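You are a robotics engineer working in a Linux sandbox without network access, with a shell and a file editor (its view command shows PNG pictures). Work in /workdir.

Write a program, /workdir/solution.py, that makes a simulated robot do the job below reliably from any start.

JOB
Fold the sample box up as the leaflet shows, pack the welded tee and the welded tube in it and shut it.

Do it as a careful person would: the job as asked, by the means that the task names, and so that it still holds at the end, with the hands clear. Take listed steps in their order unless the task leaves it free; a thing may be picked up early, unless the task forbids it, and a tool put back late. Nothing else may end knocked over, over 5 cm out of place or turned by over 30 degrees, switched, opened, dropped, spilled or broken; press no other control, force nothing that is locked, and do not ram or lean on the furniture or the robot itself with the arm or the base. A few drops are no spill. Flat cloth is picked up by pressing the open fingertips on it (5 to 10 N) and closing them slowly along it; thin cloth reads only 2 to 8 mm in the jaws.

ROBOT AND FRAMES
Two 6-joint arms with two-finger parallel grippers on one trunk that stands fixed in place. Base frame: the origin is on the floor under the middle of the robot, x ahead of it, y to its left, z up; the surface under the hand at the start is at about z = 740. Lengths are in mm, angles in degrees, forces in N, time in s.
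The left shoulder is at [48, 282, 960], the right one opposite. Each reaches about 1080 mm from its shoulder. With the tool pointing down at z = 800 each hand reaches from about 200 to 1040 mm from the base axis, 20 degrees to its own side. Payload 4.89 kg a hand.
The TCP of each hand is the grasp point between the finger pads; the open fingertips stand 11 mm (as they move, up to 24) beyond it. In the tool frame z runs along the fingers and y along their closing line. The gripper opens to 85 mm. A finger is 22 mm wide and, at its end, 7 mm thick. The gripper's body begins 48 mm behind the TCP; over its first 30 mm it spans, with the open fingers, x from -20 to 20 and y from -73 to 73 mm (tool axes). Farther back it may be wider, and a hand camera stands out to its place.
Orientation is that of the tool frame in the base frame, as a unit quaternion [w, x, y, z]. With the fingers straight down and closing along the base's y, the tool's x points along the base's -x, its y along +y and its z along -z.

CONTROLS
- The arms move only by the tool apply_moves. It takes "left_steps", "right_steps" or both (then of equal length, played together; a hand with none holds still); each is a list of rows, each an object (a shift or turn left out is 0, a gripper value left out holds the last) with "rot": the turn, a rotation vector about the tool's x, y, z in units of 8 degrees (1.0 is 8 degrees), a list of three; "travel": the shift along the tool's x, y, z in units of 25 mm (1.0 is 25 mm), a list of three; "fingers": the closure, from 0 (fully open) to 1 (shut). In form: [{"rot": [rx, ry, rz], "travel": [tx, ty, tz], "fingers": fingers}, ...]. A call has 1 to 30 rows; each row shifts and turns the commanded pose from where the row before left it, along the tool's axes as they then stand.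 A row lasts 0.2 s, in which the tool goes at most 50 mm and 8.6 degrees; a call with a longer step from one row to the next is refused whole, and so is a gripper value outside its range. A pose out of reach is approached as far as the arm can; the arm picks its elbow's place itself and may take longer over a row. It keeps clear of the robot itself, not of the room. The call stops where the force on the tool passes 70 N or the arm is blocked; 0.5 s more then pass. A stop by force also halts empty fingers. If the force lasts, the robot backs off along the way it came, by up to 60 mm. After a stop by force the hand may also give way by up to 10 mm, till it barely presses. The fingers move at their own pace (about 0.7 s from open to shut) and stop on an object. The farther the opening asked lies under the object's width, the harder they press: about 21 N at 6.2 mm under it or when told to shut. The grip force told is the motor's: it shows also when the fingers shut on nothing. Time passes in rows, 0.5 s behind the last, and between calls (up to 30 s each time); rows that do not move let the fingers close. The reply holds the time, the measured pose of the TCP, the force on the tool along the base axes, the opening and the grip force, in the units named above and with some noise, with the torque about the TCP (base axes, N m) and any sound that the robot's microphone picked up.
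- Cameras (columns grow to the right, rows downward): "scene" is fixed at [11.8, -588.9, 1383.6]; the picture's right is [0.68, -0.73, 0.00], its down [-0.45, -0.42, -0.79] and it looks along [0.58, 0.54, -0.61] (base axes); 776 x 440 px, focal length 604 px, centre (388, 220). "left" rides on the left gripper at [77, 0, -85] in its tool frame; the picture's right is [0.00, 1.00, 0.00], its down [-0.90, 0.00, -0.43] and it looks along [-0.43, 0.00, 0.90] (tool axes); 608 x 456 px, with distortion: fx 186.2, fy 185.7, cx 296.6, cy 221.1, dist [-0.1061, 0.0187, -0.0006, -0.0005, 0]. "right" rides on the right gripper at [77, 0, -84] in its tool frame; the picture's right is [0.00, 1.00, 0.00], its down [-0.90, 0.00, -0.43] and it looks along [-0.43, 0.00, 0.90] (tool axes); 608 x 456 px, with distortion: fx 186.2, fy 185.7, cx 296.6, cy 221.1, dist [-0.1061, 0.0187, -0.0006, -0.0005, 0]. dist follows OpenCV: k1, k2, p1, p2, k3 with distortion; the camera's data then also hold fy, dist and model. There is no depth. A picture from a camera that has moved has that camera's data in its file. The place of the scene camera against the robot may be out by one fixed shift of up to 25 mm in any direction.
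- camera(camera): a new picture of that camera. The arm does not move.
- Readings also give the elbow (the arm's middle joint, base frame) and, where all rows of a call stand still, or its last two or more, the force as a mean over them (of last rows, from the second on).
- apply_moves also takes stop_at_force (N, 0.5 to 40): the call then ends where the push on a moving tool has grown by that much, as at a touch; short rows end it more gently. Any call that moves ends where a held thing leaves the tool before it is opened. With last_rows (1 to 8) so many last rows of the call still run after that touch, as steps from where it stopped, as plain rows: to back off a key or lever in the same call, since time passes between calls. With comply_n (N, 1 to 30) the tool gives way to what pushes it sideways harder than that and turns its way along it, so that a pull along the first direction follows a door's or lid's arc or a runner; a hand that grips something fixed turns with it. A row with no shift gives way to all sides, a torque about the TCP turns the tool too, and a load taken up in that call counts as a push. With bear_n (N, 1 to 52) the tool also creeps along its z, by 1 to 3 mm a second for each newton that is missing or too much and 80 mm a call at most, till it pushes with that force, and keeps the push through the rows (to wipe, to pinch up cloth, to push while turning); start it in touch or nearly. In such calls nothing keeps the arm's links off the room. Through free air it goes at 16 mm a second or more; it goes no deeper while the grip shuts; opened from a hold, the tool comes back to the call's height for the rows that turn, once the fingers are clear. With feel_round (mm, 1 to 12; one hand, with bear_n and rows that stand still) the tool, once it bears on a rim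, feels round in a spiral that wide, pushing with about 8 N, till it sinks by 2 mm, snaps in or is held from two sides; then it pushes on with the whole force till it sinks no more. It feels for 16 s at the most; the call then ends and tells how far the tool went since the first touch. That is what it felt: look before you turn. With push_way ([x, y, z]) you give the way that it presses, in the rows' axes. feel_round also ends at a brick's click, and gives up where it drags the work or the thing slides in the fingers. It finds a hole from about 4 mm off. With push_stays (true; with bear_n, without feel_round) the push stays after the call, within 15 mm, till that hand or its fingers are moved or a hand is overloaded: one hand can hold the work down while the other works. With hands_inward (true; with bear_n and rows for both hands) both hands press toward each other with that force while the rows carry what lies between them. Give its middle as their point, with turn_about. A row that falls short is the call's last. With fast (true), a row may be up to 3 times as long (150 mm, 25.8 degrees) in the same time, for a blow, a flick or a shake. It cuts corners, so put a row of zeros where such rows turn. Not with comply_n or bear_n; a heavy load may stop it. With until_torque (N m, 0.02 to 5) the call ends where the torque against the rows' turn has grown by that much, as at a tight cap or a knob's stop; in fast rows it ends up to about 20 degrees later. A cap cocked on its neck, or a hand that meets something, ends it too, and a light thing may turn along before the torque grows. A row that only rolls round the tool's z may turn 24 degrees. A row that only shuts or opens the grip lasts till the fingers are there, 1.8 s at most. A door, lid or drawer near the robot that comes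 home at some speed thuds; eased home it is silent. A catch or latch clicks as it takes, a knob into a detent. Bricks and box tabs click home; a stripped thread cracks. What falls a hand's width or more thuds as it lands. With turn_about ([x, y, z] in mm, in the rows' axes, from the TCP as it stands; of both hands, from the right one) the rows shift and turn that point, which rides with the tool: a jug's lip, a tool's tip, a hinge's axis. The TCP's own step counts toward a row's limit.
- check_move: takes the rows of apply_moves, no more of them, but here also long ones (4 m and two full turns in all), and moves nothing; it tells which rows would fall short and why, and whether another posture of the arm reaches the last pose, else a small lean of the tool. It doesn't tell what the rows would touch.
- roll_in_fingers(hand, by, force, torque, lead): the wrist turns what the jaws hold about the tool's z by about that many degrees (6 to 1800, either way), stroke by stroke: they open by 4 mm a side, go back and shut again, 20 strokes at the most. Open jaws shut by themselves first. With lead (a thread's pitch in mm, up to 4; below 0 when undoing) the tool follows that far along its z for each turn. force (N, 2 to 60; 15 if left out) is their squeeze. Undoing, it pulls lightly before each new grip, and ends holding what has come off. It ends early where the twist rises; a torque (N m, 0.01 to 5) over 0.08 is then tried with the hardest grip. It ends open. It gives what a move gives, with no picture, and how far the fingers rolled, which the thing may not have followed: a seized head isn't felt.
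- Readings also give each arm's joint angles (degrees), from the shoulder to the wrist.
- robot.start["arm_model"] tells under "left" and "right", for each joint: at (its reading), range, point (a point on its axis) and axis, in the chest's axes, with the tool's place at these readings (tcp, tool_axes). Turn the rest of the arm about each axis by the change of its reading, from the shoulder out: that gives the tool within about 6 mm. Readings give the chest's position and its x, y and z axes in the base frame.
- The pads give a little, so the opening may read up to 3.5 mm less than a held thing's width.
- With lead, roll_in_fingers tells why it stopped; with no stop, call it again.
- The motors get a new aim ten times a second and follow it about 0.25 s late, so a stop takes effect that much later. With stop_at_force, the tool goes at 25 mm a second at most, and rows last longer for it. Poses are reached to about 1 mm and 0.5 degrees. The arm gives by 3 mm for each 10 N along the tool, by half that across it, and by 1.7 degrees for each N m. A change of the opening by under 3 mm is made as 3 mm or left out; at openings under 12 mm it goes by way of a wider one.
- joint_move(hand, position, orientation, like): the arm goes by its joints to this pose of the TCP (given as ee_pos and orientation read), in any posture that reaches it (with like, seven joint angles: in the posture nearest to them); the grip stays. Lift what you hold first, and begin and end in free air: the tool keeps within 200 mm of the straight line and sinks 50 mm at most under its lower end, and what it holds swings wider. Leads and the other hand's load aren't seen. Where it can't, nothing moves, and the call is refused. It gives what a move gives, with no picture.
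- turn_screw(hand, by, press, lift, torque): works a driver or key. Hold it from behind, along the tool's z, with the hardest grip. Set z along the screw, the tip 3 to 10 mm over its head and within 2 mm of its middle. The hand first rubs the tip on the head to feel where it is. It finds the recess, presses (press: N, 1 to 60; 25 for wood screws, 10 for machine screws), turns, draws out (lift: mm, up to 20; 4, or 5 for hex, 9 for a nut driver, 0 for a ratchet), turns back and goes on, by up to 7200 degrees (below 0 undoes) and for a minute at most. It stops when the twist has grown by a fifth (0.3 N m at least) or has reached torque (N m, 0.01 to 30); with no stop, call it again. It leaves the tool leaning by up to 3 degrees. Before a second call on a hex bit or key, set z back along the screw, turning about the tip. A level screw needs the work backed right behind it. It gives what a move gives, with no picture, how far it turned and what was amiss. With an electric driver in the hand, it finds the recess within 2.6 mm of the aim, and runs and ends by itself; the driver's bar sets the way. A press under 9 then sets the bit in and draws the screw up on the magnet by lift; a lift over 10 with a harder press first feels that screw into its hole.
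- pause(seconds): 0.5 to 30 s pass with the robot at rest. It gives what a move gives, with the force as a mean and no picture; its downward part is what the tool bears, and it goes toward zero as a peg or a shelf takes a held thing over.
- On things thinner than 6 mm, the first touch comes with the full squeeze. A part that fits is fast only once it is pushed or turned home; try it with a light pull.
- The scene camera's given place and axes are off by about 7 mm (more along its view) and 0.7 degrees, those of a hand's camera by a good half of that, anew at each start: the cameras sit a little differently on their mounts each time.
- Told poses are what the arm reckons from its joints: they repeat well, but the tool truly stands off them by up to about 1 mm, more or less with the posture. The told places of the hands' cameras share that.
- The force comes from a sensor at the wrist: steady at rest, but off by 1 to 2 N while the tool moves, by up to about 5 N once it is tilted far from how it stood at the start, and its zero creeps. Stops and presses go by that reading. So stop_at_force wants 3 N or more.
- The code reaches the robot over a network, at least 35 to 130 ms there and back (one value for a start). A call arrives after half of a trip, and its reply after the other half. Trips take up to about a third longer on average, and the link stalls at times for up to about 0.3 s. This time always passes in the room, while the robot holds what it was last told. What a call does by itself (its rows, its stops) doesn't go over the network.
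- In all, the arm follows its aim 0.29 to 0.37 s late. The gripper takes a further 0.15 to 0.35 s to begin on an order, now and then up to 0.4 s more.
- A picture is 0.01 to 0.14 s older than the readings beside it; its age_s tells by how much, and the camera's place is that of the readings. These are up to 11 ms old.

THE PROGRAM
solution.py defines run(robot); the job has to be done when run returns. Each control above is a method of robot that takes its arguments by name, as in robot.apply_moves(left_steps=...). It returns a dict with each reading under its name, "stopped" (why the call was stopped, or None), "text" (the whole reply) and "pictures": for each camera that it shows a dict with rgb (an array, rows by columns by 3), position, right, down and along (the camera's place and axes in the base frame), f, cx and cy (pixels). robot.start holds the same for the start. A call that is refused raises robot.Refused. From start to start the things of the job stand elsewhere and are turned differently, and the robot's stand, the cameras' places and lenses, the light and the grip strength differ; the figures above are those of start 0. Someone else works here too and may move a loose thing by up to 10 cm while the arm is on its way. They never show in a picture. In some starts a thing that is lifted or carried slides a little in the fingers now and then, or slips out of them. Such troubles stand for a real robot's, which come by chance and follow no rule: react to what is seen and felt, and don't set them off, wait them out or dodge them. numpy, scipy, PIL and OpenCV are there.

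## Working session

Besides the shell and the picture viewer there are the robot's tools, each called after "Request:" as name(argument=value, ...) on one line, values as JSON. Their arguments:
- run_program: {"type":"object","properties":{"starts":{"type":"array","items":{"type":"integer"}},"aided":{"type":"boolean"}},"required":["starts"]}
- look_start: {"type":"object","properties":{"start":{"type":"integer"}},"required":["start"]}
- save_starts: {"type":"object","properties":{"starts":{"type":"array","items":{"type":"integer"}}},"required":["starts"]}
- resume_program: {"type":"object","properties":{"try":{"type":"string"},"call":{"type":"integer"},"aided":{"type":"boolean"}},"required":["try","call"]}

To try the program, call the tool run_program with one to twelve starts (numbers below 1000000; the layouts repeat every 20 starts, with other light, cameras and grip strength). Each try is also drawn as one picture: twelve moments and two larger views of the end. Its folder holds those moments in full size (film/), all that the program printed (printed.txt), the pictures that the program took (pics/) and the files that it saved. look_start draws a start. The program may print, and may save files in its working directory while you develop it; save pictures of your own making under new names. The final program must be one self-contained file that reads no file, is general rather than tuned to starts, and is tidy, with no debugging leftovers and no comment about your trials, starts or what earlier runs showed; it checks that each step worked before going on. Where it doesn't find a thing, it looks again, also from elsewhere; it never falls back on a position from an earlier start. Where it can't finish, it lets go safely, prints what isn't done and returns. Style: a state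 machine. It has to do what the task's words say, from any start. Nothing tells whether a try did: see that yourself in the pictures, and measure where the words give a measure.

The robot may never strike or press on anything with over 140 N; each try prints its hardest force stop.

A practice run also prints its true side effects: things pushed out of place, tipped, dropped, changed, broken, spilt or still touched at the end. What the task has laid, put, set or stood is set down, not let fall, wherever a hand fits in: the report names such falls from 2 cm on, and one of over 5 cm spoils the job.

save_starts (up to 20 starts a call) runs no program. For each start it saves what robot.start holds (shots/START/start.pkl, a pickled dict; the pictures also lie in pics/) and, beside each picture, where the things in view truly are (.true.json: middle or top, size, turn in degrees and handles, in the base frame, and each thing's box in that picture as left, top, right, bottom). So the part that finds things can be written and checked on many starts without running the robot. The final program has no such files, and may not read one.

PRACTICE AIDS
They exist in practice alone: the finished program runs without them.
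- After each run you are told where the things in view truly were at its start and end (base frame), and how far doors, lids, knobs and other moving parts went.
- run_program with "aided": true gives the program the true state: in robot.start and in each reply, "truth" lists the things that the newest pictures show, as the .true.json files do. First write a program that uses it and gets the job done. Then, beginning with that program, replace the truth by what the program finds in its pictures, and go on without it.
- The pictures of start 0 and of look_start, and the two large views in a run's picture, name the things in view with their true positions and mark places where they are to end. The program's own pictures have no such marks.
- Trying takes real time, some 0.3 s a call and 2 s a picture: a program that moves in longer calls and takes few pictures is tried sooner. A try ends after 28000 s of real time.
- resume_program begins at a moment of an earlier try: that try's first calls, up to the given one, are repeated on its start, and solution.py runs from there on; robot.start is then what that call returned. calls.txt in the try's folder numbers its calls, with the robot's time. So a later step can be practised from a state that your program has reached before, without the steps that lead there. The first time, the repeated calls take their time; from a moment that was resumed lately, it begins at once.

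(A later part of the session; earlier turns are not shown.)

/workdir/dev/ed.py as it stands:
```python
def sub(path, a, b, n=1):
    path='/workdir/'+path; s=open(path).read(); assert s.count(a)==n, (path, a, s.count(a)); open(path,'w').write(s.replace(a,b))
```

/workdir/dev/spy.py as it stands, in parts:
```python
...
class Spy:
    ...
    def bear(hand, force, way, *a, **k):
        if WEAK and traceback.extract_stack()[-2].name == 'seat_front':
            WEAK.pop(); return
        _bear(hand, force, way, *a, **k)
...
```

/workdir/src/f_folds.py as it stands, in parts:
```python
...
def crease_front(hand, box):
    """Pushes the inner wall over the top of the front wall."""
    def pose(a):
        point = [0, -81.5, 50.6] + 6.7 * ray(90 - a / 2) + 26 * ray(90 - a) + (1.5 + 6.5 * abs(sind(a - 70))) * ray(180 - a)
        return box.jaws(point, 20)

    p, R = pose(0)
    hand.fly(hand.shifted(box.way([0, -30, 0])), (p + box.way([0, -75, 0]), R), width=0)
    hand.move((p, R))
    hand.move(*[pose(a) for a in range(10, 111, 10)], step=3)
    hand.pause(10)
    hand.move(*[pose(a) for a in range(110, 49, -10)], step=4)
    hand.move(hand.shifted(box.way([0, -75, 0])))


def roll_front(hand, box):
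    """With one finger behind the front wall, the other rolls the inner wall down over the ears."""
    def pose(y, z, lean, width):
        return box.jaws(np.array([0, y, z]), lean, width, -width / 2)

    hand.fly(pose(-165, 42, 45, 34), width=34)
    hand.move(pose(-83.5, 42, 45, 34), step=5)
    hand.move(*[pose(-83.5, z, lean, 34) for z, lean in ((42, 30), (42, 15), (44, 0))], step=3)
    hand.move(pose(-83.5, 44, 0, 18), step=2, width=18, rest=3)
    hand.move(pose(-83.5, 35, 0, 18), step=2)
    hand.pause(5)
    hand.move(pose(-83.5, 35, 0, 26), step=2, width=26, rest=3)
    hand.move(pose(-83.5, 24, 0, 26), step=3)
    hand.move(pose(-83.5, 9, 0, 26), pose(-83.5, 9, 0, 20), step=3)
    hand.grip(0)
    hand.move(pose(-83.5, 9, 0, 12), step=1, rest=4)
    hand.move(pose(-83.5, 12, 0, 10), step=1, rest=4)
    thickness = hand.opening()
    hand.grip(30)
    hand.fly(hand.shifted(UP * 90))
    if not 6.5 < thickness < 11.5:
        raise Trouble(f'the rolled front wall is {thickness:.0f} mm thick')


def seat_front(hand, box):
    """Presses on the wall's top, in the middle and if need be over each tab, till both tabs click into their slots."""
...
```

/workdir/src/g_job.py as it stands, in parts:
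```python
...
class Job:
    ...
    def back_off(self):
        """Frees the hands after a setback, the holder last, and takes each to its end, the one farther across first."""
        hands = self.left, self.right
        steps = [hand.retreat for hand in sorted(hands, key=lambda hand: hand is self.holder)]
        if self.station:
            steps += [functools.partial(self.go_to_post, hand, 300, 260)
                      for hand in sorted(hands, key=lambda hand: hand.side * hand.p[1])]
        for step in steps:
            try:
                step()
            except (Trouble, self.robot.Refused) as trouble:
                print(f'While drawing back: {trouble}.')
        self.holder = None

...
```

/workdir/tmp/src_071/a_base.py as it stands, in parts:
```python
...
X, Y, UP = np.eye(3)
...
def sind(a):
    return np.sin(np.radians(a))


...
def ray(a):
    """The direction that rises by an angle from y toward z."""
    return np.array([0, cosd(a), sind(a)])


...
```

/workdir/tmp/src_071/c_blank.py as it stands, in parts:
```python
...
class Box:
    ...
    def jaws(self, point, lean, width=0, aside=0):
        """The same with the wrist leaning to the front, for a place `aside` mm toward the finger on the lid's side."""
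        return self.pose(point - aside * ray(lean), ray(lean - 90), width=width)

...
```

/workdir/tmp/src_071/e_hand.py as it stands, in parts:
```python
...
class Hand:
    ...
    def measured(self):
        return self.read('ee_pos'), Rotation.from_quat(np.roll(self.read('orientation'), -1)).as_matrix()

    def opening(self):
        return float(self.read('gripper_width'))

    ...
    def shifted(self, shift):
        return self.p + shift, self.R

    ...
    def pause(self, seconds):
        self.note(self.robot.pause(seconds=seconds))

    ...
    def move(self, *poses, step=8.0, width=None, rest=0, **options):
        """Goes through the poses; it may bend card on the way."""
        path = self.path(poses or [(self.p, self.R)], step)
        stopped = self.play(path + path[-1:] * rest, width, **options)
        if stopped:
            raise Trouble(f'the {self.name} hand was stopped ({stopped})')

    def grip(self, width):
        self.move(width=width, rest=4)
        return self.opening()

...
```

```bash
cd /workdir; cut -c1-170 $(ls -d runs/*_start504 | tail -1)/log.txt | sed -n '10,36p'
```

```text
#244 574s roll_front.fly r tip -0 -154 55 F 3 1 0 w34 oF -2 0 41 |  
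#245 578s inner_wall.roll_front r tip -1 -71 55 F 3 -1 1 w34 oF -2 -0 41 | front=90 top=29 inner=32 fe-=91 fe+=92 
#246 581s inner_wall.roll_front r tip 0 -66 46 F 1 -1 4 w34 oF -2 -1 41 | top=52 inner=55 fe-=93 fe+=94 
#247 583s inner_wall.roll_front r tip 0 -75 46 F -0 -2 5 w18 oF -2 0 41 | top=41 inner=86 fe-=90 fe+=90 
#248 585s inner_wall.roll_front r tip 1 -74 41 F -1 -3 2 w17 oF -2 0 41 | top=49 inner=94 fe-=92 fe+=92 ['stopped in row 5 (right hand): the held thing left the tool; the
#249 586s inner_wall.roll_front r tip 1 -74 39 F -0 -0 9 w17 oF -2 -0 41 | inner=97 
#250 pause | 
#251 594s inner_wall.roll_front r tip 1 -71 36 F 0 -1 4 w26 oF -3 -0 41 | front=88 top=43 inner=92 fe-=89 fe+=89 
#252 595s inner_wall.roll_front r tip -0 -70 25 F 1 -0 4 w26 oF -2 -0 41 | top=46 inner=101 
#253 597s inner_wall.roll_front r tip 0 -72 9 F 0 4 0 w26 oF -3 -0 41 | side+=87 inner=112 
#254 600s roll_front.grip r tip 0 -78 9 F 0 -12 1 w9 oF -3 1 41 | side-=88 front=91 top=58 inner=121 
#255 602s inner_wall.roll_front r tip 0 -78 8 F 0 -3 1 w9 oF -3 1 41 |  
#256 604s inner_wall.roll_front r tip 0 -78 9 F 1 3 -8 w9 oF -3 0 41 |  
#257 607s roll_front.grip r tip -0 -78 11 F 1 2 2 w30 oF -2 -0 41 | top=51 inner=113 
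#258 608s roll_front.fly r tip 1 -79 103 F 0 -1 0 w30 oF -2 1 41 | front=52 top=33 inner=70 fe-=86 fe+=86 
#259 610s seat_front.fly r tip -0 -77 57 F 0 -0 1 w0 oF -2 0 41 | top=35 inner=79 
#260 611s seat_front.bear r tip -0 -75 51 F -4 1 16 w0 oF -2 -0 40 | side-=90 side+=90 top=36 inner=86 fe-=88 fe+=88 
#261 pause | @572,-6,741/2/0
#262 623s fold.seat_front r tip 0 -78 62 F 0 -0 0 w0 oF -2 -0 41 | top=34 inner=74 
#263 624s seat_front.fly r tip 1 -78 102 F 0 -0 0 w0 oF -2 -0 40 | top=33 inner=70 
#264 625s seat_front.fly r tip -1 -76 110 F 0 -1 -0 w0 oF -2 -0 41 |  
#265 627s seat_front.fly r tip 49 -76 57 F 1 -0 1 w0 oF -2 -1 41 | top=35 inner=80 
#266 628s seat_front.bear r tip 50 -76 51 F -3 -2 18 w0 oF -1 -1 40 | front=50 top=37 inner=86 
#267 pause | fe-=91 fe+=91
#268 640s fold.seat_front r tip 50 -77 60 F 0 -0 0 w0 oF -2 -0 41 | top=35 inner=76 fe-=88 fe+=88 
#269 642s seat_front.fly r tip 50 -77 100 F 1 0 0 w0 oF -2 -0 40 | top=33 inner=70 
#270 642s seat_front.fly r tip 49 -76 110 F 0 -0 -0 w0 oF -2 -0 41 |  
```

```bash
cd /workdir; ls runs/079_start504; tail -1 runs/079_start504/calls.txt; cp tmp/src_071/f_folds.py src/f_folds.py; PYTHONPATH=dev python3 - <<'E'
from ed import sub
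sub('src/f_folds.py', """    thickness = hand.opening()
    hand.grip(30)
""", """    thickness = hand.opening()
    hand.bear(50, -UP)
    hand.bear(50, -UP)
    hand.bear(50, -UP)
    hand.move(hand.shifted(UP * 14), step=4)
    hand.p = hand.measured()[0]
    hand.grip(30)
""")
E
dev/b.sh dbg "LIMIT=1; STOP=('back_wall',); RESUME='$(ls /workdir/runs/079_start504/at_*.pkl | tail -1)'"
```

```text
at_237.pkl
at_287.pkl
brief.txt
calls.txt
film
film.png
log.txt
looks.pkl
pics
printed.txt
solution.py
280 682.5 s apply_moves
```

Request:
resume_program(try="079_start504", call=280, aided=true)

```text
start 504: the program ran to its end; ended at 837 s after 59 calls; force stops 0; side effects: none; picture: runs/080_start504/film.png
truly, at the start (base frame, mm): sample box middle [600.0, -7.0, 741.0], turned 16.0 degrees; welded tee middle [682.0, -359.0, 750.0], turned 163.0 degrees; sample box inside top [600.0, -5.0, 743.0], turned 16.0 degrees; welded tube middle [711.0, 364.0, 750.0], turned -1.0 degrees; sample box lid flap middle [516.0, 285.0, 741.0], turned to 0.0 degrees (shut 90.0, open 0.0); sample box right lid wing middle [644.0, 225.0, 741.0], turned to 0.0 degrees (shut 90.0, open 0.0); sample box lid middle [543.0, 193.0, 741.0], turned to 0.0 degrees (shut 90.0, open 0.0); sample box inner wall middle [645.0, -162.0, 741.0], turned to 0.0 degrees (shut 90.0, open 0.0); sample box wall top middle [637.0, -135.0, 741.0], turned to -0.0 degrees (shut 90.0, open 0.0); sample box left lid wing middle [440.0, 166.0, 741.0], turned to 0.0 degrees (shut 90.0, open 0.0); sample box front wall middle [630.0, -109.0, 741.0], turned to -0.0 degrees (shut 90.0, open 0.0); sample box right back ear middle [682.0, 127.0, 741.0], turned to 0.0 degrees (shut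 90.0, open 0.0); sample box back wall middle [571.0, 96.0, 741.0], turned to -0.0 degrees (shut 90.0, open 0.0); sample box left front ear middle [518.0, -142.0, 741.0], turned to -0.0 degrees (shut 90.0, open 0.0); sample box right front ear middle [741.0, -78.0, 741.0], turned to -0.0 degrees (shut 90.0, open 0.0); sample box left back ear middle [460.0, 63.0, 741.0], turned to 0.0 degrees (shut 90.0, open 0.0)
truly, at the end (base frame, mm): sample box middle [572.0, 9.0, 741.0], turned 2.0 degrees; welded tee middle [682.0, -359.0, 750.0], turned 163.0 degrees; sample box inside top [572.0, 11.0, 743.0], turned 2.0 degrees; welded tube middle [473.0, -293.0, 750.0], turned 0.0 degrees; sample box lid flap middle [561.0, 313.0, 742.0], turned to 0.1 degrees (shut 90.0, open 0.0); sample box lid middle [564.0, 216.0, 742.0], turned to -0.1 degrees (shut 90.0, open 0.0); sample box right lid wing middle [670.0, 223.0, 742.0], turned to 0.3 degrees (shut 90.0, open 0.0); sample box wall top middle [576.0, -104.0, 782.0], turned to 35.2 degrees (shut 90.0, open 0.0); sample box inner wall middle [575.0, -82.0, 796.0], turned to 70.9 degrees (shut 90.0, open 0.0); sample box left lid wing middle [458.0, 216.0, 742.0], turned to 0.1 degrees (shut 90.0, open 0.0); sample box right back ear middle [632.0, 93.0, 765.0], turned to 82.3 degrees (shut 90.0, open 0.0); sample box back wall middle [568.0, 116.0, 742.0], turned to 0.0 degrees (shut 90.0, open 0.0); sample box front wall middle [575.0, -88.0, 760.0], turned to 49.7 degrees (shut 90.0, open 0.0); sample box left back ear middle [505.0, 89.0, 765.0], turned to 82.2 degrees (shut 90.0, open 0.0); sample box right front ear middle [636.0, -67.0, 765.0], turned to 88.5 degrees (shut 90.0, open 0.0); sample box left front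 ear middle [513.0, -72.0, 765.0], turned to 88.5 degrees (shut 90.0, open 0.0)
truly, parts that move: sample box lid flap turns from 90 (shut) to 0 (open) degrees: 0 at the start, 0 to 0.1 on the way, 0.1 at the end; sample box right lid wing turns from 90 (shut) to 0 (open) degrees: 0 at the start, 0 to 0.3 on the way, 0.3 at the end; sample box lid turns from 90 (shut) to 0 (open) degrees: 0 at the start, -0.4 to 0 on the way, -0.1 at the end; sample box inner wall turns from 90 (shut) to 0 (open) degrees: 0 at the start, 0 to 121.5 on the way, 70.9 at the end; sample box wall top turns from 90 (shut) to 0 (open) degrees: -0 at the start, -0 to 62.9 on the way, 35.2 at the end; sample box left lid wing turns from 90 (shut) to 0 (open) degrees: 0 at the start, 0 to 0.2 on the way, 0.1 at the end; sample box front wall turns from 90 (shut) to 0 (open) degrees: -0 at the start, -0 to 90.7 on the way, 49.7 at the end; sample box right back ear turns from 90 (shut) to 0 (open) degrees: 0 at the start, 0 to 82.6 on the way, 82.3 at the end
Could not roll the inner wall over and lock it: the tabs did not both click into their slots.
```

```bash
cd /workdir; cut -c1-170 $(ls -d runs/*_start504 | tail -1)/log.txt | sed -n '1,50p'
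```

```text
start front=50 top=33 inner=70 fe-=88 fe+=88 be-=82 be+=82 @571,1,741/2/0 tee@682,-359,750/163/0 tube@473,-293,750/0/0
== inner_wall #287 0s
#288 685s hop.fly r tip 25 -150 171 F 0 -0 0 w85 oF -1 -1 -0 | side-=91 side+=91 
#289 685s look F q0.81 568,1/1.6 x-3.0 y-0.4 yaw-0.4 front=51(50) top=73(33) inner=89(70)
#290 689s hop.fly l tip 38 149 171 F -0 -1 0 w85 oF 1 -0 0 |  
#291 689s look B q0.82 569,1/1.8 x-1.9 y-0.3 yaw-0.2 front=48(50) top=52(33) inner=86(70)
#292 694s hold.fly l tip 0 15 71 F 1 -0 -0 w68 oF 1 -0 0 |  
#293 697s hold.touch l tip 0 16 9 F -1 0 1 w68 oF 1 0 0 |  ['stopped in row 14 (left hand): the force on the tool changed by as muc']
#294 699s hold.bear l tip 1 16 9 F -6 -1 38 w71 oF 1 0 0 |  
#295 699s look F q0.89 568,3/1.8 x-2.7 y+2.0 yaw-0.2 front=49(50) top=30(33) inner=66(70)
#296 702s crease_front.fly r tip 0 -163 84 F 2 0 0 w0 oF -4 -0 42 |  
#297 705s inner_wall.crease_front r tip 0 -89 83 F 2 1 -0 w0 oF -4 -0 42 |  
#298 711s inner_wall.crease_front r tip 1 -49 52 F 2 0 0 w0 oF -4 -0 41 |  
#299 pause | 
#300 725s inner_wall.crease_front r tip 1 -61 77 F 2 1 -1 w0 oF -3 -0 41 |  
#301 727s inner_wall.crease_front r tip -0 -135 77 F 2 1 -0 w0 oF -3 0 42 |  
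#302 729s roll_front.fly r tip 0 -152 55 F 3 1 0 w34 oF -4 1 42 |  
#303 733s inner_wall.roll_front r tip 1 -71 55 F 3 -2 2 w34 oF -3 -0 41 | front=90 
#304 737s inner_wall.roll_front r tip 1 -69 26 F 1 0 2 w34 oF -4 -0 41 | front=87 top=43 inner=96 
#305 739s roll_front.grip r tip 1 -71 26 F -0 -6 3 w26 oF -3 0 41 | front=90 inner=103 fe-=90 fe+=90 
#306 741s inner_wall.roll_front r tip 1 -71 14 F 3 -2 -1 w25 oF -4 0 42 | top=47 inner=109 ['stopped in row 5 (right hand): the held thing left the tool; the comma']
#307 742s inner_wall.roll_front r tip 1 -72 10 F 1 1 2 w24 oF -3 0 41 | front=89 inner=111 
#308 745s roll_front.grip r tip 0 -79 9 F 0 -14 5 w9 oF -3 1 41 | front=91 top=58 inner=122 @571,2,741/2/0 
#309 748s inner_wall.roll_front r tip 0 -79 9 F 2 -2 2 w9 oF -3 1 41 |  
#310 750s inner_wall.roll_front r tip 0 -79 9 F 4 -1 -4 w9 oF -4 1 41 |  
#311 751s roll_front.bear r tip 1 -79 8 F -10 -6 43 w9 oF -2 1 40 | top=60 inner=120 
#312 753s roll_front.bear r tip 2 -79 2 F -7 -6 45 w9 oF -2 2 40 | top=62 inner=118 @572,2,741/2/0 
#313 754s roll_front.bear r tip 2 -79 2 F -7 -9 49 w9 oF -2 2 39 |  
#314 756s inner_wall.roll_front r tip 2 -79 2 F 1 -5 17 w9 oF -3 1 40 |  
#315 759s roll_front.grip r tip 2 -78 3 F -0 2 -0 w30 oF -3 1 41 | top=53 inner=112 
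#316 760s roll_front.fly r tip 1 -78 87 F 1 0 -0 w30 oF -3 2 41 | front=52 top=35 inner=71 fe-=88 fe+=88 
#317 761s roll_front.fly r tip 1 -79 92 F 1 0 -0 w30 oF -3 1 41 |  
#318 762s seat_front.fly r tip -1 -76 57 F 1 0 1 w0 oF -3 1 41 | inner=79 
#319 764s seat_front.bear r tip -0 -76 51 F -2 -1 18 w0 oF -2 1 40 | front=51 top=39 inner=84 
#320 pause | 
#321 776s fold.seat_front r tip -0 -76 61 F 1 -0 -0 w0 oF -3 1 41 | top=36 inner=74 
#322 777s seat_front.fly r tip -0 -77 101 F 0 0 0 w0 oF -3 1 41 | inner=71 
#323 779s seat_front.fly r tip 1 -75 111 F 0 -0 -0 w0 oF -3 1 41 |  
#324 781s seat_front.fly r tip 50 -75 57 F 0 0 1 w0 oF -3 1 41 | inner=78 
#325 783s seat_front.bear r tip 50 -76 51 F -4 -3 18 w0 oF -2 1 40 | front=49 top=39 inner=85 
#326 pause | fe-=93 fe+=93
#327 795s fold.seat_front r tip 50 -75 61 F 1 0 0 w0 oF -3 1 40 | top=37 inner=74 fe-=88 fe+=88 
#328 796s seat_front.fly r tip 51 -76 102 F 1 0 -0 w0 oF -2 1 40 | inner=71 
#329 797s seat_front.fly r tip 49 -76 110 F 0 0 -0 w0 oF -3 1 41 |  
#330 799s seat_front.fly r tip -51 -76 57 F 0 0 1 w0 oF -2 0 41 | inner=79 @573,2,741/2/0 
#331 800s seat_front.bear r tip -51 -76 51 F -3 -2 19 w0 oF -2 0 40 | top=39 inner=85 
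#332 pause | fe-=92 fe+=91
#333 812s fold.seat_front r tip -50 -76 62 F 1 -0 -0 w0 oF -2 1 41 | top=36 inner=74 fe-=88 fe+=88 
#334 814s seat_front.fly r tip -50 -75 103 F 0 0 0 w0 oF -2 1 40 | inner=71 
#335 816s seat_front.fly r tip -50 -77 109 F 1 1 0 w0 oF -2 1 41 |  
```

```bash
cd /workdir; cp tmp/src_071/f_folds.py src/f_folds.py; PYTHONPATH=dev python3 - <<'E'
from ed import sub
sub('src/f_folds.py', """    \"\"\"Pushes the inner wall over the top of the front wall.\"\"\"
    def pose(a):
        point = [0, -81.5, 50.6] + 6.7 * ray(90 - a / 2) + 26 * ray(90 - a) + (1.5 + 6.5 * abs(sind(a - 70))) * ray(180 - a)
""", """    \"\"\"Pushes the inner wall over, close to its root, so that of the two creases there the front wall's takes the bend.\"\"\"
    def pose(a):
        point = [0, -81.5, 50.6] + 6.7 * ray(90 - 0.75 * a) + 12 * ray(90 - a) + (1.5 + 6.5 * abs(sind(a - 70))) * ray(180 - a)
""")
sub('src/f_folds.py', """    hand.move(*[pose(a) for a in range(10, 111, 10)], step=3)
    hand.pause(10)
    hand.move(*[pose(a) for a in range(110, 49, -10)], step=4)
""", """    hand.move(*[pose(a) for a in range(10, 71, 10)], step=2)
    hand.move(*[pose(a) for a in range(80, 101, 10)], step=2)
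    hand.move(*[pose(a) for a in range(110, 131, 10)], step=2)
    hand.pause(10)
    hand.move(*[pose(a) for a in range(130, 29, -10)], step=4)
""")
E
dev/b.sh dbg "LIMIT=1; STOP=('back_wall',); OTHER_TRY=1; RESUME='/workdir/runs/075_start504/at_236.pkl'"
```

```text
(no output)
```

Request:
resume_program(try="071_start504", call=229, aided=true)

```text
start 504: the program ran to its end; ended at 619 s after 27 calls; force stops 0; side effects: lab box is still touched; picture: runs/081_start504/film.png
truly, at the start (base frame, mm): sample box middle [600.0, -7.0, 741.0], turned 16.0 degrees; welded tee middle [682.0, -359.0, 750.0], turned 163.0 degrees; sample box inside top [600.0, -5.0, 743.0], turned 16.0 degrees; welded tube middle [711.0, 364.0, 750.0], turned -1.0 degrees; sample box lid flap middle [516.0, 285.0, 741.0], turned to 0.0 degrees (shut 90.0, open 0.0); sample box right lid wing middle [644.0, 225.0, 741.0], turned to 0.0 degrees (shut 90.0, open 0.0); sample box lid middle [543.0, 193.0, 741.0], turned to 0.0 degrees (shut 90.0, open 0.0); sample box inner wall middle [645.0, -162.0, 741.0], turned to 0.0 degrees (shut 90.0, open 0.0); sample box wall top middle [637.0, -135.0, 741.0], turned to -0.0 degrees (shut 90.0, open 0.0); sample box left lid wing middle [440.0, 166.0, 741.0], turned to 0.0 degrees (shut 90.0, open 0.0); sample box front wall middle [630.0, -109.0, 741.0], turned to -0.0 degrees (shut 90.0, open 0.0); sample box right back ear middle [682.0, 127.0, 741.0], turned to 0.0 degrees (shut 90.0, open 0.0); sample box back wall middle [571.0, 96.0, 741.0], turned to -0.0 degrees (shut 90.0, open 0.0); sample box left front ear middle [518.0, -142.0, 741.0], turned to -0.0 degrees (shut 90.0, open 0.0); sample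 box right front ear middle [741.0, -78.0, 741.0], turned to -0.0 degrees (shut 90.0, open 0.0); sample box left back ear middle [460.0, 63.0, 741.0], turned to 0.0 degrees (shut 90.0, open 0.0)
truly, at the end (base frame, mm): sample box middle [572.0, -6.0, 741.0], turned 2.0 degrees; welded tee middle [682.0, -359.0, 750.0], turned 163.0 degrees; sample box inside top [572.0, -4.0, 743.0], turned 2.0 degrees; welded tube middle [473.0, -293.0, 750.0], turned 0.0 degrees; sample box back wall middle [568.0, 100.0, 742.0], turned to 0.3 degrees (shut 90.0, open 0.0); sample box left back ear middle [505.0, 73.0, 766.0], turned to 82.4 degrees (shut 90.0, open 0.0); sample box right back ear middle [633.0, 78.0, 766.0], turned to 82.5 degrees (shut 90.0, open 0.0); sample box left side middle [480.0, -10.0, 766.0], turned to 90.0 degrees (shut 90.0, open 0.0); sample box right side middle [663.0, -2.0, 766.0], turned to 90.0 degrees (shut 90.0, open 0.0); sample box inner wall middle [575.0, -81.0, 767.0], turned to 92.3 degrees (shut 90.0, open 0.0); sample box front wall middle [575.0, -88.0, 766.0], turned to 89.4 degrees (shut 90.0, open 0.0); sample box wall top middle [575.0, -84.0, 791.0], turned to 86.8 degrees (shut 90.0, open 0.0); sample box left front ear middle [513.0, -87.0, 766.0], turned to 89.6 degrees (shut 90.0, open 0.0); sample box right front ear middle [637.0, -82.0, 766.0], turned to 89.6 degrees (shut 90.0, open 0.0); sample box lid middle [564.0, 201.0, 742.0], turned to -0.3 degrees (shut 90.0, open 0.0); sample box left lid wing middle [458.0, 200.0, 742.0], turned to 0.2 degrees (shut 90.0, open 0.0)
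truly, parts that move: sample box lid flap turns from 90 (shut) to 0 (open) degrees: 0 at the start, 0 to 0 on the way, 0 at the end; sample box right lid wing turns from 90 (shut) to 0 (open) degrees: 0 at the start, 0 to 0.1 on the way, 0.1 at the end; sample box lid turns from 90 (shut) to 0 (open) degrees: 0 at the start, -0.3 to 0 on the way, -0.3 at the end; sample box inner wall turns from 90 (shut) to 0 (open) degrees: 0 at the start, 0 to 110 on the way, 92.3 at the end; sample box wall top turns from 90 (shut) to 0 (open) degrees: -0 at the start, -0 to 97.1 on the way, 86.8 at the end; sample box left lid wing turns from 90 (shut) to 0 (open) degrees: 0 at the start, 0 to 0.2 on the way, 0.2 at the end; sample box front wall turns from 90 (shut) to 0 (open) degrees: -0 at the start, -0 to 91.7 on the way, 89.4 at the end; sample box right back ear turns from 90 (shut) to 0 (open) degrees: 0 at the start, 0 to 82.6 on the way, 82.5 at the end
```

```bash
cd /workdir; cut -c1-170 $(ls -d runs/*_start504 | tail -1)/log.txt | sed -n '3,30p'
```

```text
== inner_wall #237 0s
#238 548s crease_front.fly r tip -0 -164 70 F 2 0 0 w0 oF -3 2 41 |  
#239 550s inner_wall.crease_front r tip -0 -90 70 F 1 -1 1 w0 oF -3 1 41 | front=82 inner=21 fe-=89 fe+=88 
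#240 555s inner_wall.crease_front r tip -0 -68 63 F 1 -6 5 w0 oF -3 2 41 | front=91 top=18 inner=44 fe-=105 fe+=103 
#241 556s inner_wall.crease_front r tip -0 -65 59 F 0 -5 10 w0 oF -3 2 41 | top=32 fe-=111 fe+=108 
#242 558s inner_wall.crease_front r tip -0 -62 54 F -4 -4 18 w0 oF -2 2 40 | top=56 inner=38 
#243 pause | top=62 inner=33
#244 572s inner_wall.crease_front r tip -0 -78 69 F 2 0 0 w0 oF -3 2 41 | front=76 top=40 inner=22 fe-=88 fe+=88 
#245 575s inner_wall.crease_front r tip -0 -153 70 F 2 1 0 w0 oF -3 2 41 | front=52 top=35 inner=18 fe-=85 fe+=85 
#246 577s roll_front.fly r tip 0 -154 55 F 3 1 1 w34 oF -3 2 41 |  
#247 581s inner_wall.roll_front r tip -1 -72 54 F 3 -1 0 w34 oF -2 -0 41 | front=90 top=40 inner=20 fe-=90 fe+=90 
#248 585s inner_wall.roll_front r tip -0 -69 26 F 1 3 2 w34 oF -2 -0 41 | side-=89 side+=89 front=88 top=93 inner=43 
#249 586s roll_front.grip r tip -0 -71 25 F -0 0 2 w26 oF -2 -0 41 | top=97 inner=49 
#250 589s inner_wall.roll_front r tip -1 -72 10 F 1 6 2 w26 oF -2 -0 41 | inner=62 
#251 591s roll_front.grip r tip -1 -78 11 F -2 -12 11 w9 oF -2 0 41 | front=90 top=70 inner=110 
#252 593s inner_wall.roll_front r tip -1 -78 11 F -2 -2 9 w9 oF -2 -0 41 |  
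#253 595s inner_wall.roll_front r tip -1 -78 11 F 2 3 0 w9 oF -3 0 41 |  
#254 598s roll_front.grip r tip -1 -78 12 F 0 0 0 w30 oF -2 0 41 | top=75 inner=104 
#255 600s roll_front.fly r tip -0 -79 103 F 0 -0 0 w30 oF -2 0 41 | @572,-6,741/2/0 
#256 601s seat_front.fly r tip -0 -76 57 F 0 -0 0 w0 oF -3 0 41 |  
#257 602s seat_front.bear r tip -1 -75 51 F -4 0 19 w0 oF -2 -0 40 | top=85 inner=94 ['heard: click, click']
#258 pause | 
#259 615s fold.seat_front r tip -0 -77 62 F 0 -0 -0 w0 oF -3 -0 41 |  
#260 616s seat_front.fly r tip 1 -76 102 F 0 -0 -0 w0 oF -2 -0 41 |  
#261 617s seat_front.fly r tip -1 -76 110 F 0 -0 0 w0 oF -2 -0 41 |  
#262 619s hop.fly r tip 24 -151 170 F 0 0 0 w85 oF -2 -0 41 |  
#263 619s look F q0.74 570,-6/2.1 x-1.6 y+0.3 yaw+0.1 front=90(89) top=87(87) inner=92(92)
== back_wall #263 619s
```

```bash
cd /workdir; PYTHONPATH=dev python3 - <<'E'
from ed import sub
sub('src/f_folds.py', """    hand.move(*[pose(a) for a in range(10, 71, 10)], step=2)
    hand.move(*[pose(a) for a in range(80, 101, 10)], step=2)
    hand.move(*[pose(a) for a in range(110, 131, 10)], step=2)
    hand.pause(10)
    hand.move(*[pose(a) for a in range(130, 29, -10)], step=4)
""", """    hand.move(*[pose(a) for a in range(10, 111, 10)], box.jaws(np.array([0, -61, 40]), 20), step=2)
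    hand.pause(10)
    hand.move(*[pose(a) for a in range(110, 29, -10)], step=4)
""")
E
dev/b.sh dbg "LIMIT=1; STOP=('back_wall',); OTHER_TRY=1; RESUME='/workdir/runs/075_start504/at_236.pkl'"
```

```text
(no output)
```

Request:
resume_program(try="071_start504", call=229, aided=true)

```text
start 504: the program ran to its end; ended at 619 s after 27 calls; force stops 0; side effects: lab box is still touched; picture: runs/082_start504/film.png
truly, at the start (base frame, mm): sample box middle [600.0, -7.0, 741.0], turned 16.0 degrees; welded tee middle [682.0, -359.0, 750.0], turned 163.0 degrees; sample box inside top [600.0, -5.0, 743.0], turned 16.0 degrees; welded tube middle [711.0, 364.0, 750.0], turned -1.0 degrees; sample box lid flap middle [516.0, 285.0, 741.0], turned to 0.0 degrees (shut 90.0, open 0.0); sample box right lid wing middle [644.0, 225.0, 741.0], turned to 0.0 degrees (shut 90.0, open 0.0); sample box lid middle [543.0, 193.0, 741.0], turned to 0.0 degrees (shut 90.0, open 0.0); sample box inner wall middle [645.0, -162.0, 741.0], turned to 0.0 degrees (shut 90.0, open 0.0); sample box wall top middle [637.0, -135.0, 741.0], turned to -0.0 degrees (shut 90.0, open 0.0); sample box left lid wing middle [440.0, 166.0, 741.0], turned to 0.0 degrees (shut 90.0, open 0.0); sample box front wall middle [630.0, -109.0, 741.0], turned to -0.0 degrees (shut 90.0, open 0.0); sample box right back ear middle [682.0, 127.0, 741.0], turned to 0.0 degrees (shut 90.0, open 0.0); sample box back wall middle [571.0, 96.0, 741.0], turned to -0.0 degrees (shut 90.0, open 0.0); sample box left front ear middle [518.0, -142.0, 741.0], turned to -0.0 degrees (shut 90.0, open 0.0); sample box right front ear middle [741.0, -78.0, 741.0], turned to -0.0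 degrees (shut 90.0, open 0.0); sample box left back ear middle [460.0, 63.0, 741.0], turned to 0.0 degrees (shut 90.0, open 0.0)
truly, at the end (base frame, mm): sample box middle [572.0, -6.0, 741.0], turned 2.0 degrees; welded tee middle [682.0, -359.0, 750.0], turned 163.0 degrees; sample box inside top [572.0, -4.0, 743.0], turned 2.0 degrees; welded tube middle [473.0, -293.0, 750.0], turned 0.0 degrees; sample box back wall middle [568.0, 100.0, 742.0], turned to 0.3 degrees (shut 90.0, open 0.0); sample box left back ear middle [505.0, 73.0, 766.0], turned to 82.4 degrees (shut 90.0, open 0.0); sample box right back ear middle [633.0, 78.0, 766.0], turned to 82.5 degrees (shut 90.0, open 0.0); sample box left side middle [480.0, -10.0, 766.0], turned to 89.9 degrees (shut 90.0, open 0.0); sample box right side middle [663.0, -2.0, 766.0], turned to 89.9 degrees (shut 90.0, open 0.0); sample box inner wall middle [575.0, -81.0, 767.0], turned to 92.3 degrees (shut 90.0, open 0.0); sample box front wall middle [575.0, -88.0, 766.0], turned to 89.4 degrees (shut 90.0, open 0.0); sample box wall top middle [575.0, -84.0, 791.0], turned to 86.8 degrees (shut 90.0, open 0.0); sample box left front ear middle [513.0, -87.0, 766.0], turned to 89.6 degrees (shut 90.0, open 0.0); sample box right front ear middle [637.0, -82.0, 766.0], turned to 89.6 degrees (shut 90.0, open 0.0); sample box lid middle [564.0, 201.0, 742.0], turned to -0.3 degrees (shut 90.0, open 0.0); sample box left lid wing middle [458.0, 200.0, 742.0], turned to 0.2 degrees (shut 90.0, open 0.0)
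truly, parts that move: sample box lid flap turns from 90 (shut) to 0 (open) degrees: 0 at the start, 0 to 0 on the way, 0 at the end; sample box right lid wing turns from 90 (shut) to 0 (open) degrees: 0 at the start, 0 to 0.1 on the way, 0.1 at the end; sample box lid turns from 90 (shut) to 0 (open) degrees: 0 at the start, -0.3 to 0 on the way, -0.3 at the end; sample box inner wall turns from 90 (shut) to 0 (open) degrees: 0 at the start, 0 to 109.6 on the way, 92.3 at the end; sample box wall top turns from 90 (shut) to 0 (open) degrees: -0 at the start, -0 to 97.4 on the way, 86.8 at the end; sample box left lid wing turns from 90 (shut) to 0 (open) degrees: 0 at the start, 0 to 0.2 on the way, 0.2 at the end; sample box front wall turns from 90 (shut) to 0 (open) degrees: -0 at the start, -0 to 91.5 on the way, 89.4 at the end; sample box right back ear turns from 90 (shut) to 0 (open) degrees: 0 at the start, 0 to 82.6 on the way, 82.5 at the end
```

Request:
resume_program(try="075_start504", call=236, aided=true)

```text
start 504: the program ran to its end; ended at 626 s after 27 calls; force stops 0; side effects: lab box is still touched; picture: runs/083_start504/film.png
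truly, at the start (base frame, mm): sample box middle [600.0, -7.0, 741.0], turned 16.0 degrees; welded tee middle [682.0, -359.0, 750.0], turned 163.0 degrees; sample box inside top [600.0, -5.0, 743.0], turned 16.0 degrees; welded tube middle [711.0, 364.0, 750.0], turned -1.0 degrees; sample box lid flap middle [516.0, 285.0, 741.0], turned to 0.0 degrees (shut 90.0, open 0.0); sample box right lid wing middle [644.0, 225.0, 741.0], turned to 0.0 degrees (shut 90.0, open 0.0); sample box lid middle [543.0, 193.0, 741.0], turned to 0.0 degrees (shut 90.0, open 0.0); sample box inner wall middle [645.0, -162.0, 741.0], turned to 0.0 degrees (shut 90.0, open 0.0); sample box wall top middle [637.0, -135.0, 741.0], turned to -0.0 degrees (shut 90.0, open 0.0); sample box left lid wing middle [440.0, 166.0, 741.0], turned to 0.0 degrees (shut 90.0, open 0.0); sample box front wall middle [630.0, -109.0, 741.0], turned to -0.0 degrees (shut 90.0, open 0.0); sample box right back ear middle [682.0, 127.0, 741.0], turned to 0.0 degrees (shut 90.0, open 0.0); sample box back wall middle [571.0, 96.0, 741.0], turned to -0.0 degrees (shut 90.0, open 0.0); sample box left front ear middle [518.0, -142.0, 741.0], turned to -0.0 degrees (shut 90.0, open 0.0); sample box right front ear middle [741.0, -78.0, 741.0], turned to -0.0 degrees (shut 90.0, open 0.0); sample box left back ear middle [460.0, 63.0, 741.0], turned to 0.0 degrees (shut 90.0, open 0.0)
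truly, at the end (base frame, mm): sample box middle [573.0, -5.0, 741.0], turned 2.0 degrees; welded tee middle [682.0, -359.0, 750.0], turned 163.0 degrees; sample box inside top [572.0, -3.0, 743.0], turned 2.0 degrees; welded tube middle [476.0, -294.0, 750.0], turned 0.0 degrees; sample box back wall middle [569.0, 102.0, 742.0], turned to 0.3 degrees (shut 90.0, open 0.0); sample box left back ear middle [507.0, 75.0, 765.0], turned to 83.2 degrees (shut 90.0, open 0.0); sample box right back ear middle [634.0, 79.0, 765.0], turned to 82.6 degrees (shut 90.0, open 0.0); sample box left side middle [482.0, -7.0, 766.0], turned to 91.4 degrees (shut 90.0, open 0.0); sample box right side middle [663.0, -2.0, 766.0], turned to 91.4 degrees (shut 90.0, open 0.0); sample box inner wall middle [575.0, -79.0, 767.0], turned to 91.3 degrees (shut 90.0, open 0.0); sample box front wall middle [575.0, -86.0, 766.0], turned to 89.4 degrees (shut 90.0, open 0.0); sample box wall top middle [575.0, -83.0, 791.0], turned to 87.9 degrees (shut 90.0, open 0.0); sample box left front ear middle [513.0, -85.0, 765.0], turned to 89.6 degrees (shut 90.0, open 0.0); sample box right front ear middle [636.0, -81.0, 765.0], turned to 89.6 degrees (shut 90.0, open 0.0); sample box lid middle [566.0, 203.0, 742.0], turned to -0.3 degrees (shut 90.0, open 0.0); sample box left lid wing middle [461.0, 203.0, 742.0], turned to 0.2 degrees (shut 90.0, open 0.0)
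truly, parts that move: sample box lid flap turns from 90 (shut) to 0 (open) degrees: 0 at the start, 0 to 0.2 on the way, 0.2 at the end; sample box right lid wing turns from 90 (shut) to 0 (open) degrees: 0 at the start, 0 to 0.1 on the way, 0.1 at the end; sample box lid turns from 90 (shut) to 0 (open) degrees: 0 at the start, -0.3 to 0 on the way, -0.3 at the end; sample box inner wall turns from 90 (shut) to 0 (open) degrees: 0 at the start, -4.2 to 109.8 on the way, 91.3 at the end; sample box wall top turns from 90 (shut) to 0 (open) degrees: -0 at the start, -0 to 98.9 on the way, 87.9 at the end; sample box left lid wing turns from 90 (shut) to 0 (open) degrees: 0 at the start, 0 to 0.3 on the way, 0.2 at the end; sample box front wall turns from 90 (shut) to 0 (open) degrees: -0 at the start, -0.2 to 90.9 on the way, 89.4 at the end; sample box right back ear turns from 90 (shut) to 0 (open) degrees: 0 at the start, -68.2 to 156 on the way, 82.6 at the end
```

```bash
cd /workdir; for r in $(ls -d runs/*_start504 | tail -2); do cut -c1-170 $r/log.txt | sed -n '3,24p'; done
```

```text
== inner_wall #237 0s
#238 547s crease_front.fly r tip -0 -164 69 F 2 0 -0 w0 oF -3 2 41 |  
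#239 550s inner_wall.crease_front r tip -1 -90 69 F 2 -1 1 w0 oF -3 2 41 | front=83 inner=20 fe-=89 fe+=88 
#240 554s inner_wall.crease_front r tip -0 -69 64 F 2 -5 5 w0 oF -3 2 40 | front=91 top=16 inner=41 fe-=98 fe+=97 
#241 558s inner_wall.crease_front r tip 0 -62 53 F -7 -5 32 w0 oF -2 1 40 | top=59 inner=36 fe-=108 fe+=107 
#242 pause | side-=89 side+=89 top=70 inner=32
#243 572s inner_wall.crease_front r tip -0 -79 70 F 3 -0 1 w0 oF -3 2 41 | front=71 top=46 inner=23 fe-=88 fe+=88 
#244 575s inner_wall.crease_front r tip -1 -153 70 F 2 1 0 w0 oF -3 2 41 | front=52 top=39 inner=19 
#245 576s roll_front.fly r tip -0 -153 54 F 3 1 0 w34 oF -2 1 41 |  
#246 580s inner_wall.roll_front r tip -1 -73 54 F 3 -0 1 w34 oF -2 -0 41 | front=87 top=45 inner=21 
#247 584s inner_wall.roll_front r tip -0 -69 25 F 1 4 1 w34 oF -3 -0 41 | top=94 inner=44 
#248 586s roll_front.grip r tip -1 -71 25 F -0 -0 2 w26 oF -2 -0 41 | front=89 top=96 inner=49 
#249 588s inner_wall.roll_front r tip -0 -70 15 F 3 0 -0 w26 oF -3 -0 41 | inner=57 ['stopped in row 4 (right hand): the held thing left the tool; the comma']
#250 590s inner_wall.roll_front r tip 0 -72 11 F 1 5 4 w25 oF -2 -1 41 | inner=61 
#251 592s roll_front.grip r tip 0 -78 12 F -1 -12 9 w9 oF -2 0 41 | top=70 inner=110 
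#252 594s inner_wall.roll_front r tip 1 -78 12 F 0 -2 7 w9 oF -2 0 41 | @572,-6,741/2/0 
#253 597s inner_wall.roll_front r tip 1 -78 12 F 4 1 -1 w9 oF -3 0 41 |  
#254 599s roll_front.grip r tip -0 -79 13 F 0 -0 0 w30 oF -2 0 41 | top=76 inner=103 
#255 600s roll_front.fly r tip -0 -79 104 F 0 -0 0 w30 oF -2 -0 41 |  
#256 601s seat_front.fly r tip -0 -76 58 F 0 -0 1 w0 oF -2 -0 41 |  
#257 603s seat_front.bear r tip 0 -75 51 F -3 -0 19 w0 oF -2 -0 40 | top=85 inner=94 ['heard: click, click']
#258 pause | top=87 inner=92
== inner_wall #237 0s
#238 554s crease_front.fly r tip -1 -164 69 F 2 0 0 w0 oF -4 1 40 |  
#239 557s inner_wall.crease_front r tip -1 -90 69 F 2 -1 2 w0 oF -3 1 40 | front=82 top=20 fe-=89 fe+=88 
#240 560s inner_wall.crease_front r tip 0 -69 63 F 1 -5 4 w0 oF -3 1 40 | front=91 top=40 inner=12 fe-=94 fe+=94 
#241 564s inner_wall.crease_front r tip 0 -63 50 F -4 -6 25 w0 oF -3 1 40 | side-=89 side+=89 top=83 inner=14 fe-=97 fe+=98 
#242 pause | side-=91 side+=92 top=97 inner=10 fe-=96 fe+=96 @572,-4,741/2/0
#243 579s inner_wall.crease_front r tip -0 -79 69 F 2 -0 0 w0 oF -3 1 40 | front=68 top=65 inner=5 fe-=89 fe+=89 @572,-5,741/2/0 
#244 582s inner_wall.crease_front r tip 0 -153 70 F 2 0 0 w0 oF -3 1 41 | front=52 top=56 
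#245 583s roll_front.fly r tip -0 -154 54 F 3 1 0 w34 oF -4 2 41 |  
#246 587s inner_wall.roll_front r tip 0 -72 54 F 2 -2 1 w34 oF -3 1 40 | front=87 top=58 
#247 591s inner_wall.roll_front r tip 0 -69 26 F 2 5 2 w35 oF -3 0 40 | front=90 top=99 inner=36 
#248 593s roll_front.grip r tip 0 -70 25 F 2 2 1 w27 oF -3 1 40 | inner=44 
#249 595s inner_wall.roll_front r tip 0 -70 16 F 2 0 -0 w27 oF -3 1 40 | inner=54 ['stopped in row 4 (right hand): the held thing left the tool; the comma']
#250 596s inner_wall.roll_front r tip 0 -72 11 F 1 5 3 w26 oF -3 0 40 | inner=59 
#251 598s roll_front.grip r tip 0 -78 11 F -2 -14 9 w9 oF -3 1 40 | top=70 inner=110 @572,-4,741/2/0 
#252 601s inner_wall.roll_front r tip 0 -79 11 F -1 -2 9 w9 oF -3 1 40 |  
#253 603s inner_wall.roll_front r tip 0 -79 11 F 5 1 -2 w9 oF -3 1 40 |  
#254 606s roll_front.grip r tip 0 -79 12 F 1 0 0 w30 oF -3 1 40 | top=77 inner=102 
#255 608s roll_front.fly r tip 0 -79 103 F 0 -0 0 w30 oF -2 1 40 |  
#256 609s seat_front.fly r tip -0 -76 57 F 0 -0 0 w0 oF -3 1 41 |  
#257 610s seat_front.bear r tip -0 -75 51 F -4 -0 18 w0 oF -2 1 39 | top=86 inner=93 ['heard: click, click']
#258 pause | top=88 inner=92 @572,-5,741/2/0
```

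```bash
cd /workdir; PYTHONPATH=dev python3 - <<'E'
from ed import sub
sub('src/f_folds.py', "box.jaws(np.array([0, -61, 40]), 20)", "box.jaws(np.array([0, -61, 44]), 20)")
sub('src/g_job.py', """        steps = [hand.retreat for hand in sorted(hands, key=lambda hand: hand is self.holder)]
""", """        steps = [hand.retreat for hand in hands if hand is not self.holder]
        if self.holder:
            steps.append(functools.partial(release, self.holder))
""")
E
diff -r tmp/src_071 src
dev/b.sh dbg "LIMIT=2; STOP=('back_wall',); OTHER_TRY=1; NOSEAT=1; RESUME='/workdir/runs/075_start504/at_236.pkl'"
```

```text
diff -r tmp/src_071/f_folds.py src/f_folds.py
140c140
<     """Pushes the inner wall over the top of the front wall."""
---
>     """Pushes the inner wall over, close to its root, so that of the two creases there the front wall's takes the bend."""
142c142
<         point = [0, -81.5, 50.6] + 6.7 * ray(90 - a / 2) + 26 * ray(90 - a) + (1.5 + 6.5 * abs(sind(a - 70))) * ray(180 - a)
---
>         point = [0, -81.5, 50.6] + 6.7 * ray(90 - 0.75 * a) + 12 * ray(90 - a) + (1.5 + 6.5 * abs(sind(a - 70))) * ray(180 - a)
148c148
<     hand.move(*[pose(a) for a in range(10, 111, 10)], step=3)
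---
>     hand.move(*[pose(a) for a in range(10, 111, 10)], box.jaws(np.array([0, -61, 44]), 20), step=2)
150c150
<     hand.move(*[pose(a) for a in range(110, 49, -10)], step=4)
---
>     hand.move(*[pose(a) for a in range(110, 29, -10)], step=4)
diff -r tmp/src_071/g_job.py src/g_job.py
282c282,284
<         steps = [hand.retreat for hand in sorted(hands, key=lambda hand: hand is self.holder)]
---
>         steps = [hand.retreat for hand in hands if hand is not self.holder]
>         if self.holder:
>             steps.append(functools.partial(release, self.holder))
```

Request:
resume_program(try="071_start504", call=229, aided=true)

```text
start 504: the program ran to its end; ended at 709 s after 60 calls; force stops 0; side effects: lab box is still touched; picture: runs/084_start504/film.png
truly, at the start (base frame, mm): sample box middle [600.0, -7.0, 741.0], turned 16.0 degrees; welded tee middle [682.0, -359.0, 750.0], turned 163.0 degrees; sample box inside top [600.0, -5.0, 743.0], turned 16.0 degrees; welded tube middle [711.0, 364.0, 750.0], turned -1.0 degrees; sample box lid flap middle [516.0, 285.0, 741.0], turned to 0.0 degrees (shut 90.0, open 0.0); sample box right lid wing middle [644.0, 225.0, 741.0], turned to 0.0 degrees (shut 90.0, open 0.0); sample box lid middle [543.0, 193.0, 741.0], turned to 0.0 degrees (shut 90.0, open 0.0); sample box inner wall middle [645.0, -162.0, 741.0], turned to 0.0 degrees (shut 90.0, open 0.0); sample box wall top middle [637.0, -135.0, 741.0], turned to -0.0 degrees (shut 90.0, open 0.0); sample box left lid wing middle [440.0, 166.0, 741.0], turned to 0.0 degrees (shut 90.0, open 0.0); sample box front wall middle [630.0, -109.0, 741.0], turned to -0.0 degrees (shut 90.0, open 0.0); sample box right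 back ear middle [682.0, 127.0, 741.0], turned to 0.0 degrees (shut 90.0, open 0.0); sample box back wall middle [571.0, 96.0, 741.0], turned to -0.0 degrees (shut 90.0, open 0.0); sample box left front ear middle [518.0, -142.0, 741.0], turned to -0.0 degrees (shut 90.0, open 0.0); sample box right front ear middle [741.0, -78.0, 741.0], turned to -0.0 degrees (shut 90.0, open 0.0); sample box left back ear middle [460.0, 63.0, 741.0], turned to 0.0 degrees (shut 90.0, open 0.0)
truly, at the end (base frame, mm): sample box middle [572.0, -6.0, 741.0], turned 2.0 degrees; welded tee middle [682.0, -359.0, 750.0], turned 163.0 degrees; sample box inside top [572.0, -4.0, 743.0], turned 2.0 degrees; welded tube middle [473.0, -293.0, 750.0], turned 0.0 degrees; sample box back wall middle [568.0, 100.0, 741.0], turned to 0.3 degrees (shut 90.0, open 0.0); sample box left back ear middle [505.0, 73.0, 766.0], turned to 82.3 degrees (shut 90.0, open 0.0); sample box right back ear middle [633.0, 78.0, 766.0], turned to 82.5 degrees (shut 90.0, open 0.0); sample box left side middle [481.0, -9.0, 766.0], turned to 90.0 degrees (shut 90.0, open 0.0); sample box right side middle [664.0, -2.0, 766.0], turned to 90.0 degrees (shut 90.0, open 0.0); sample box inner wall middle [575.0, -81.0, 767.0], turned to 92.0 degrees (shut 90.0, open 0.0); sample box front wall middle [576.0, -88.0, 766.0], turned to 89.4 degrees (shut 90.0, open 0.0); sample box wall top middle [576.0, -84.0, 791.0], turned to 87.2 degrees (shut 90.0, open 0.0); sample box left front ear middle [513.0, -87.0, 766.0], turned to 89.6 degrees (shut 90.0, open 0.0); sample box lid middle [564.0, 201.0, 742.0], turned to -0.3 degrees (shut 90.0, open 0.0); sample box left lid wing middle [458.0, 200.0, 742.0],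 turned to 0.2 degrees (shut 90.0, open 0.0); sample box right lid wing middle [670.0, 208.0, 742.0], turned to 0.1 degrees (shut 90.0, open 0.0)
truly, parts that move: sample box lid flap turns from 90 (shut) to 0 (open) degrees: 0 at the start, 0 to 0.1 on the way, 0.1 at the end; sample box right lid wing turns from 90 (shut) to 0 (open) degrees: 0 at the start, 0 to 0.1 on the way, 0.1 at the end; sample box lid turns from 90 (shut) to 0 (open) degrees: 0 at the start, -0.3 to 0 on the way, -0.3 at the end; sample box inner wall turns from 90 (shut) to 0 (open) degrees: 0 at the start, 0 to 110.5 on the way, 92 at the end; sample box wall top turns from 90 (shut) to 0 (open) degrees: -0 at the start, -0 to 97.3 on the way, 87.2 at the end; sample box left lid wing turns from 90 (shut) to 0 (open) degrees: 0 at the start, 0 to 0.2 on the way, 0.2 at the end; sample box front wall turns from 90 (shut) to 0 (open) degrees: -0 at the start, -0 to 91.6 on the way, 89.4 at the end; sample box right back ear turns from 90 (shut) to 0 (open) degrees: 0 at the start, 0 to 82.6 on the way, 82.5 at the end
Could not roll the inner wall over and lock it: NOSEAT clicks 0.
```

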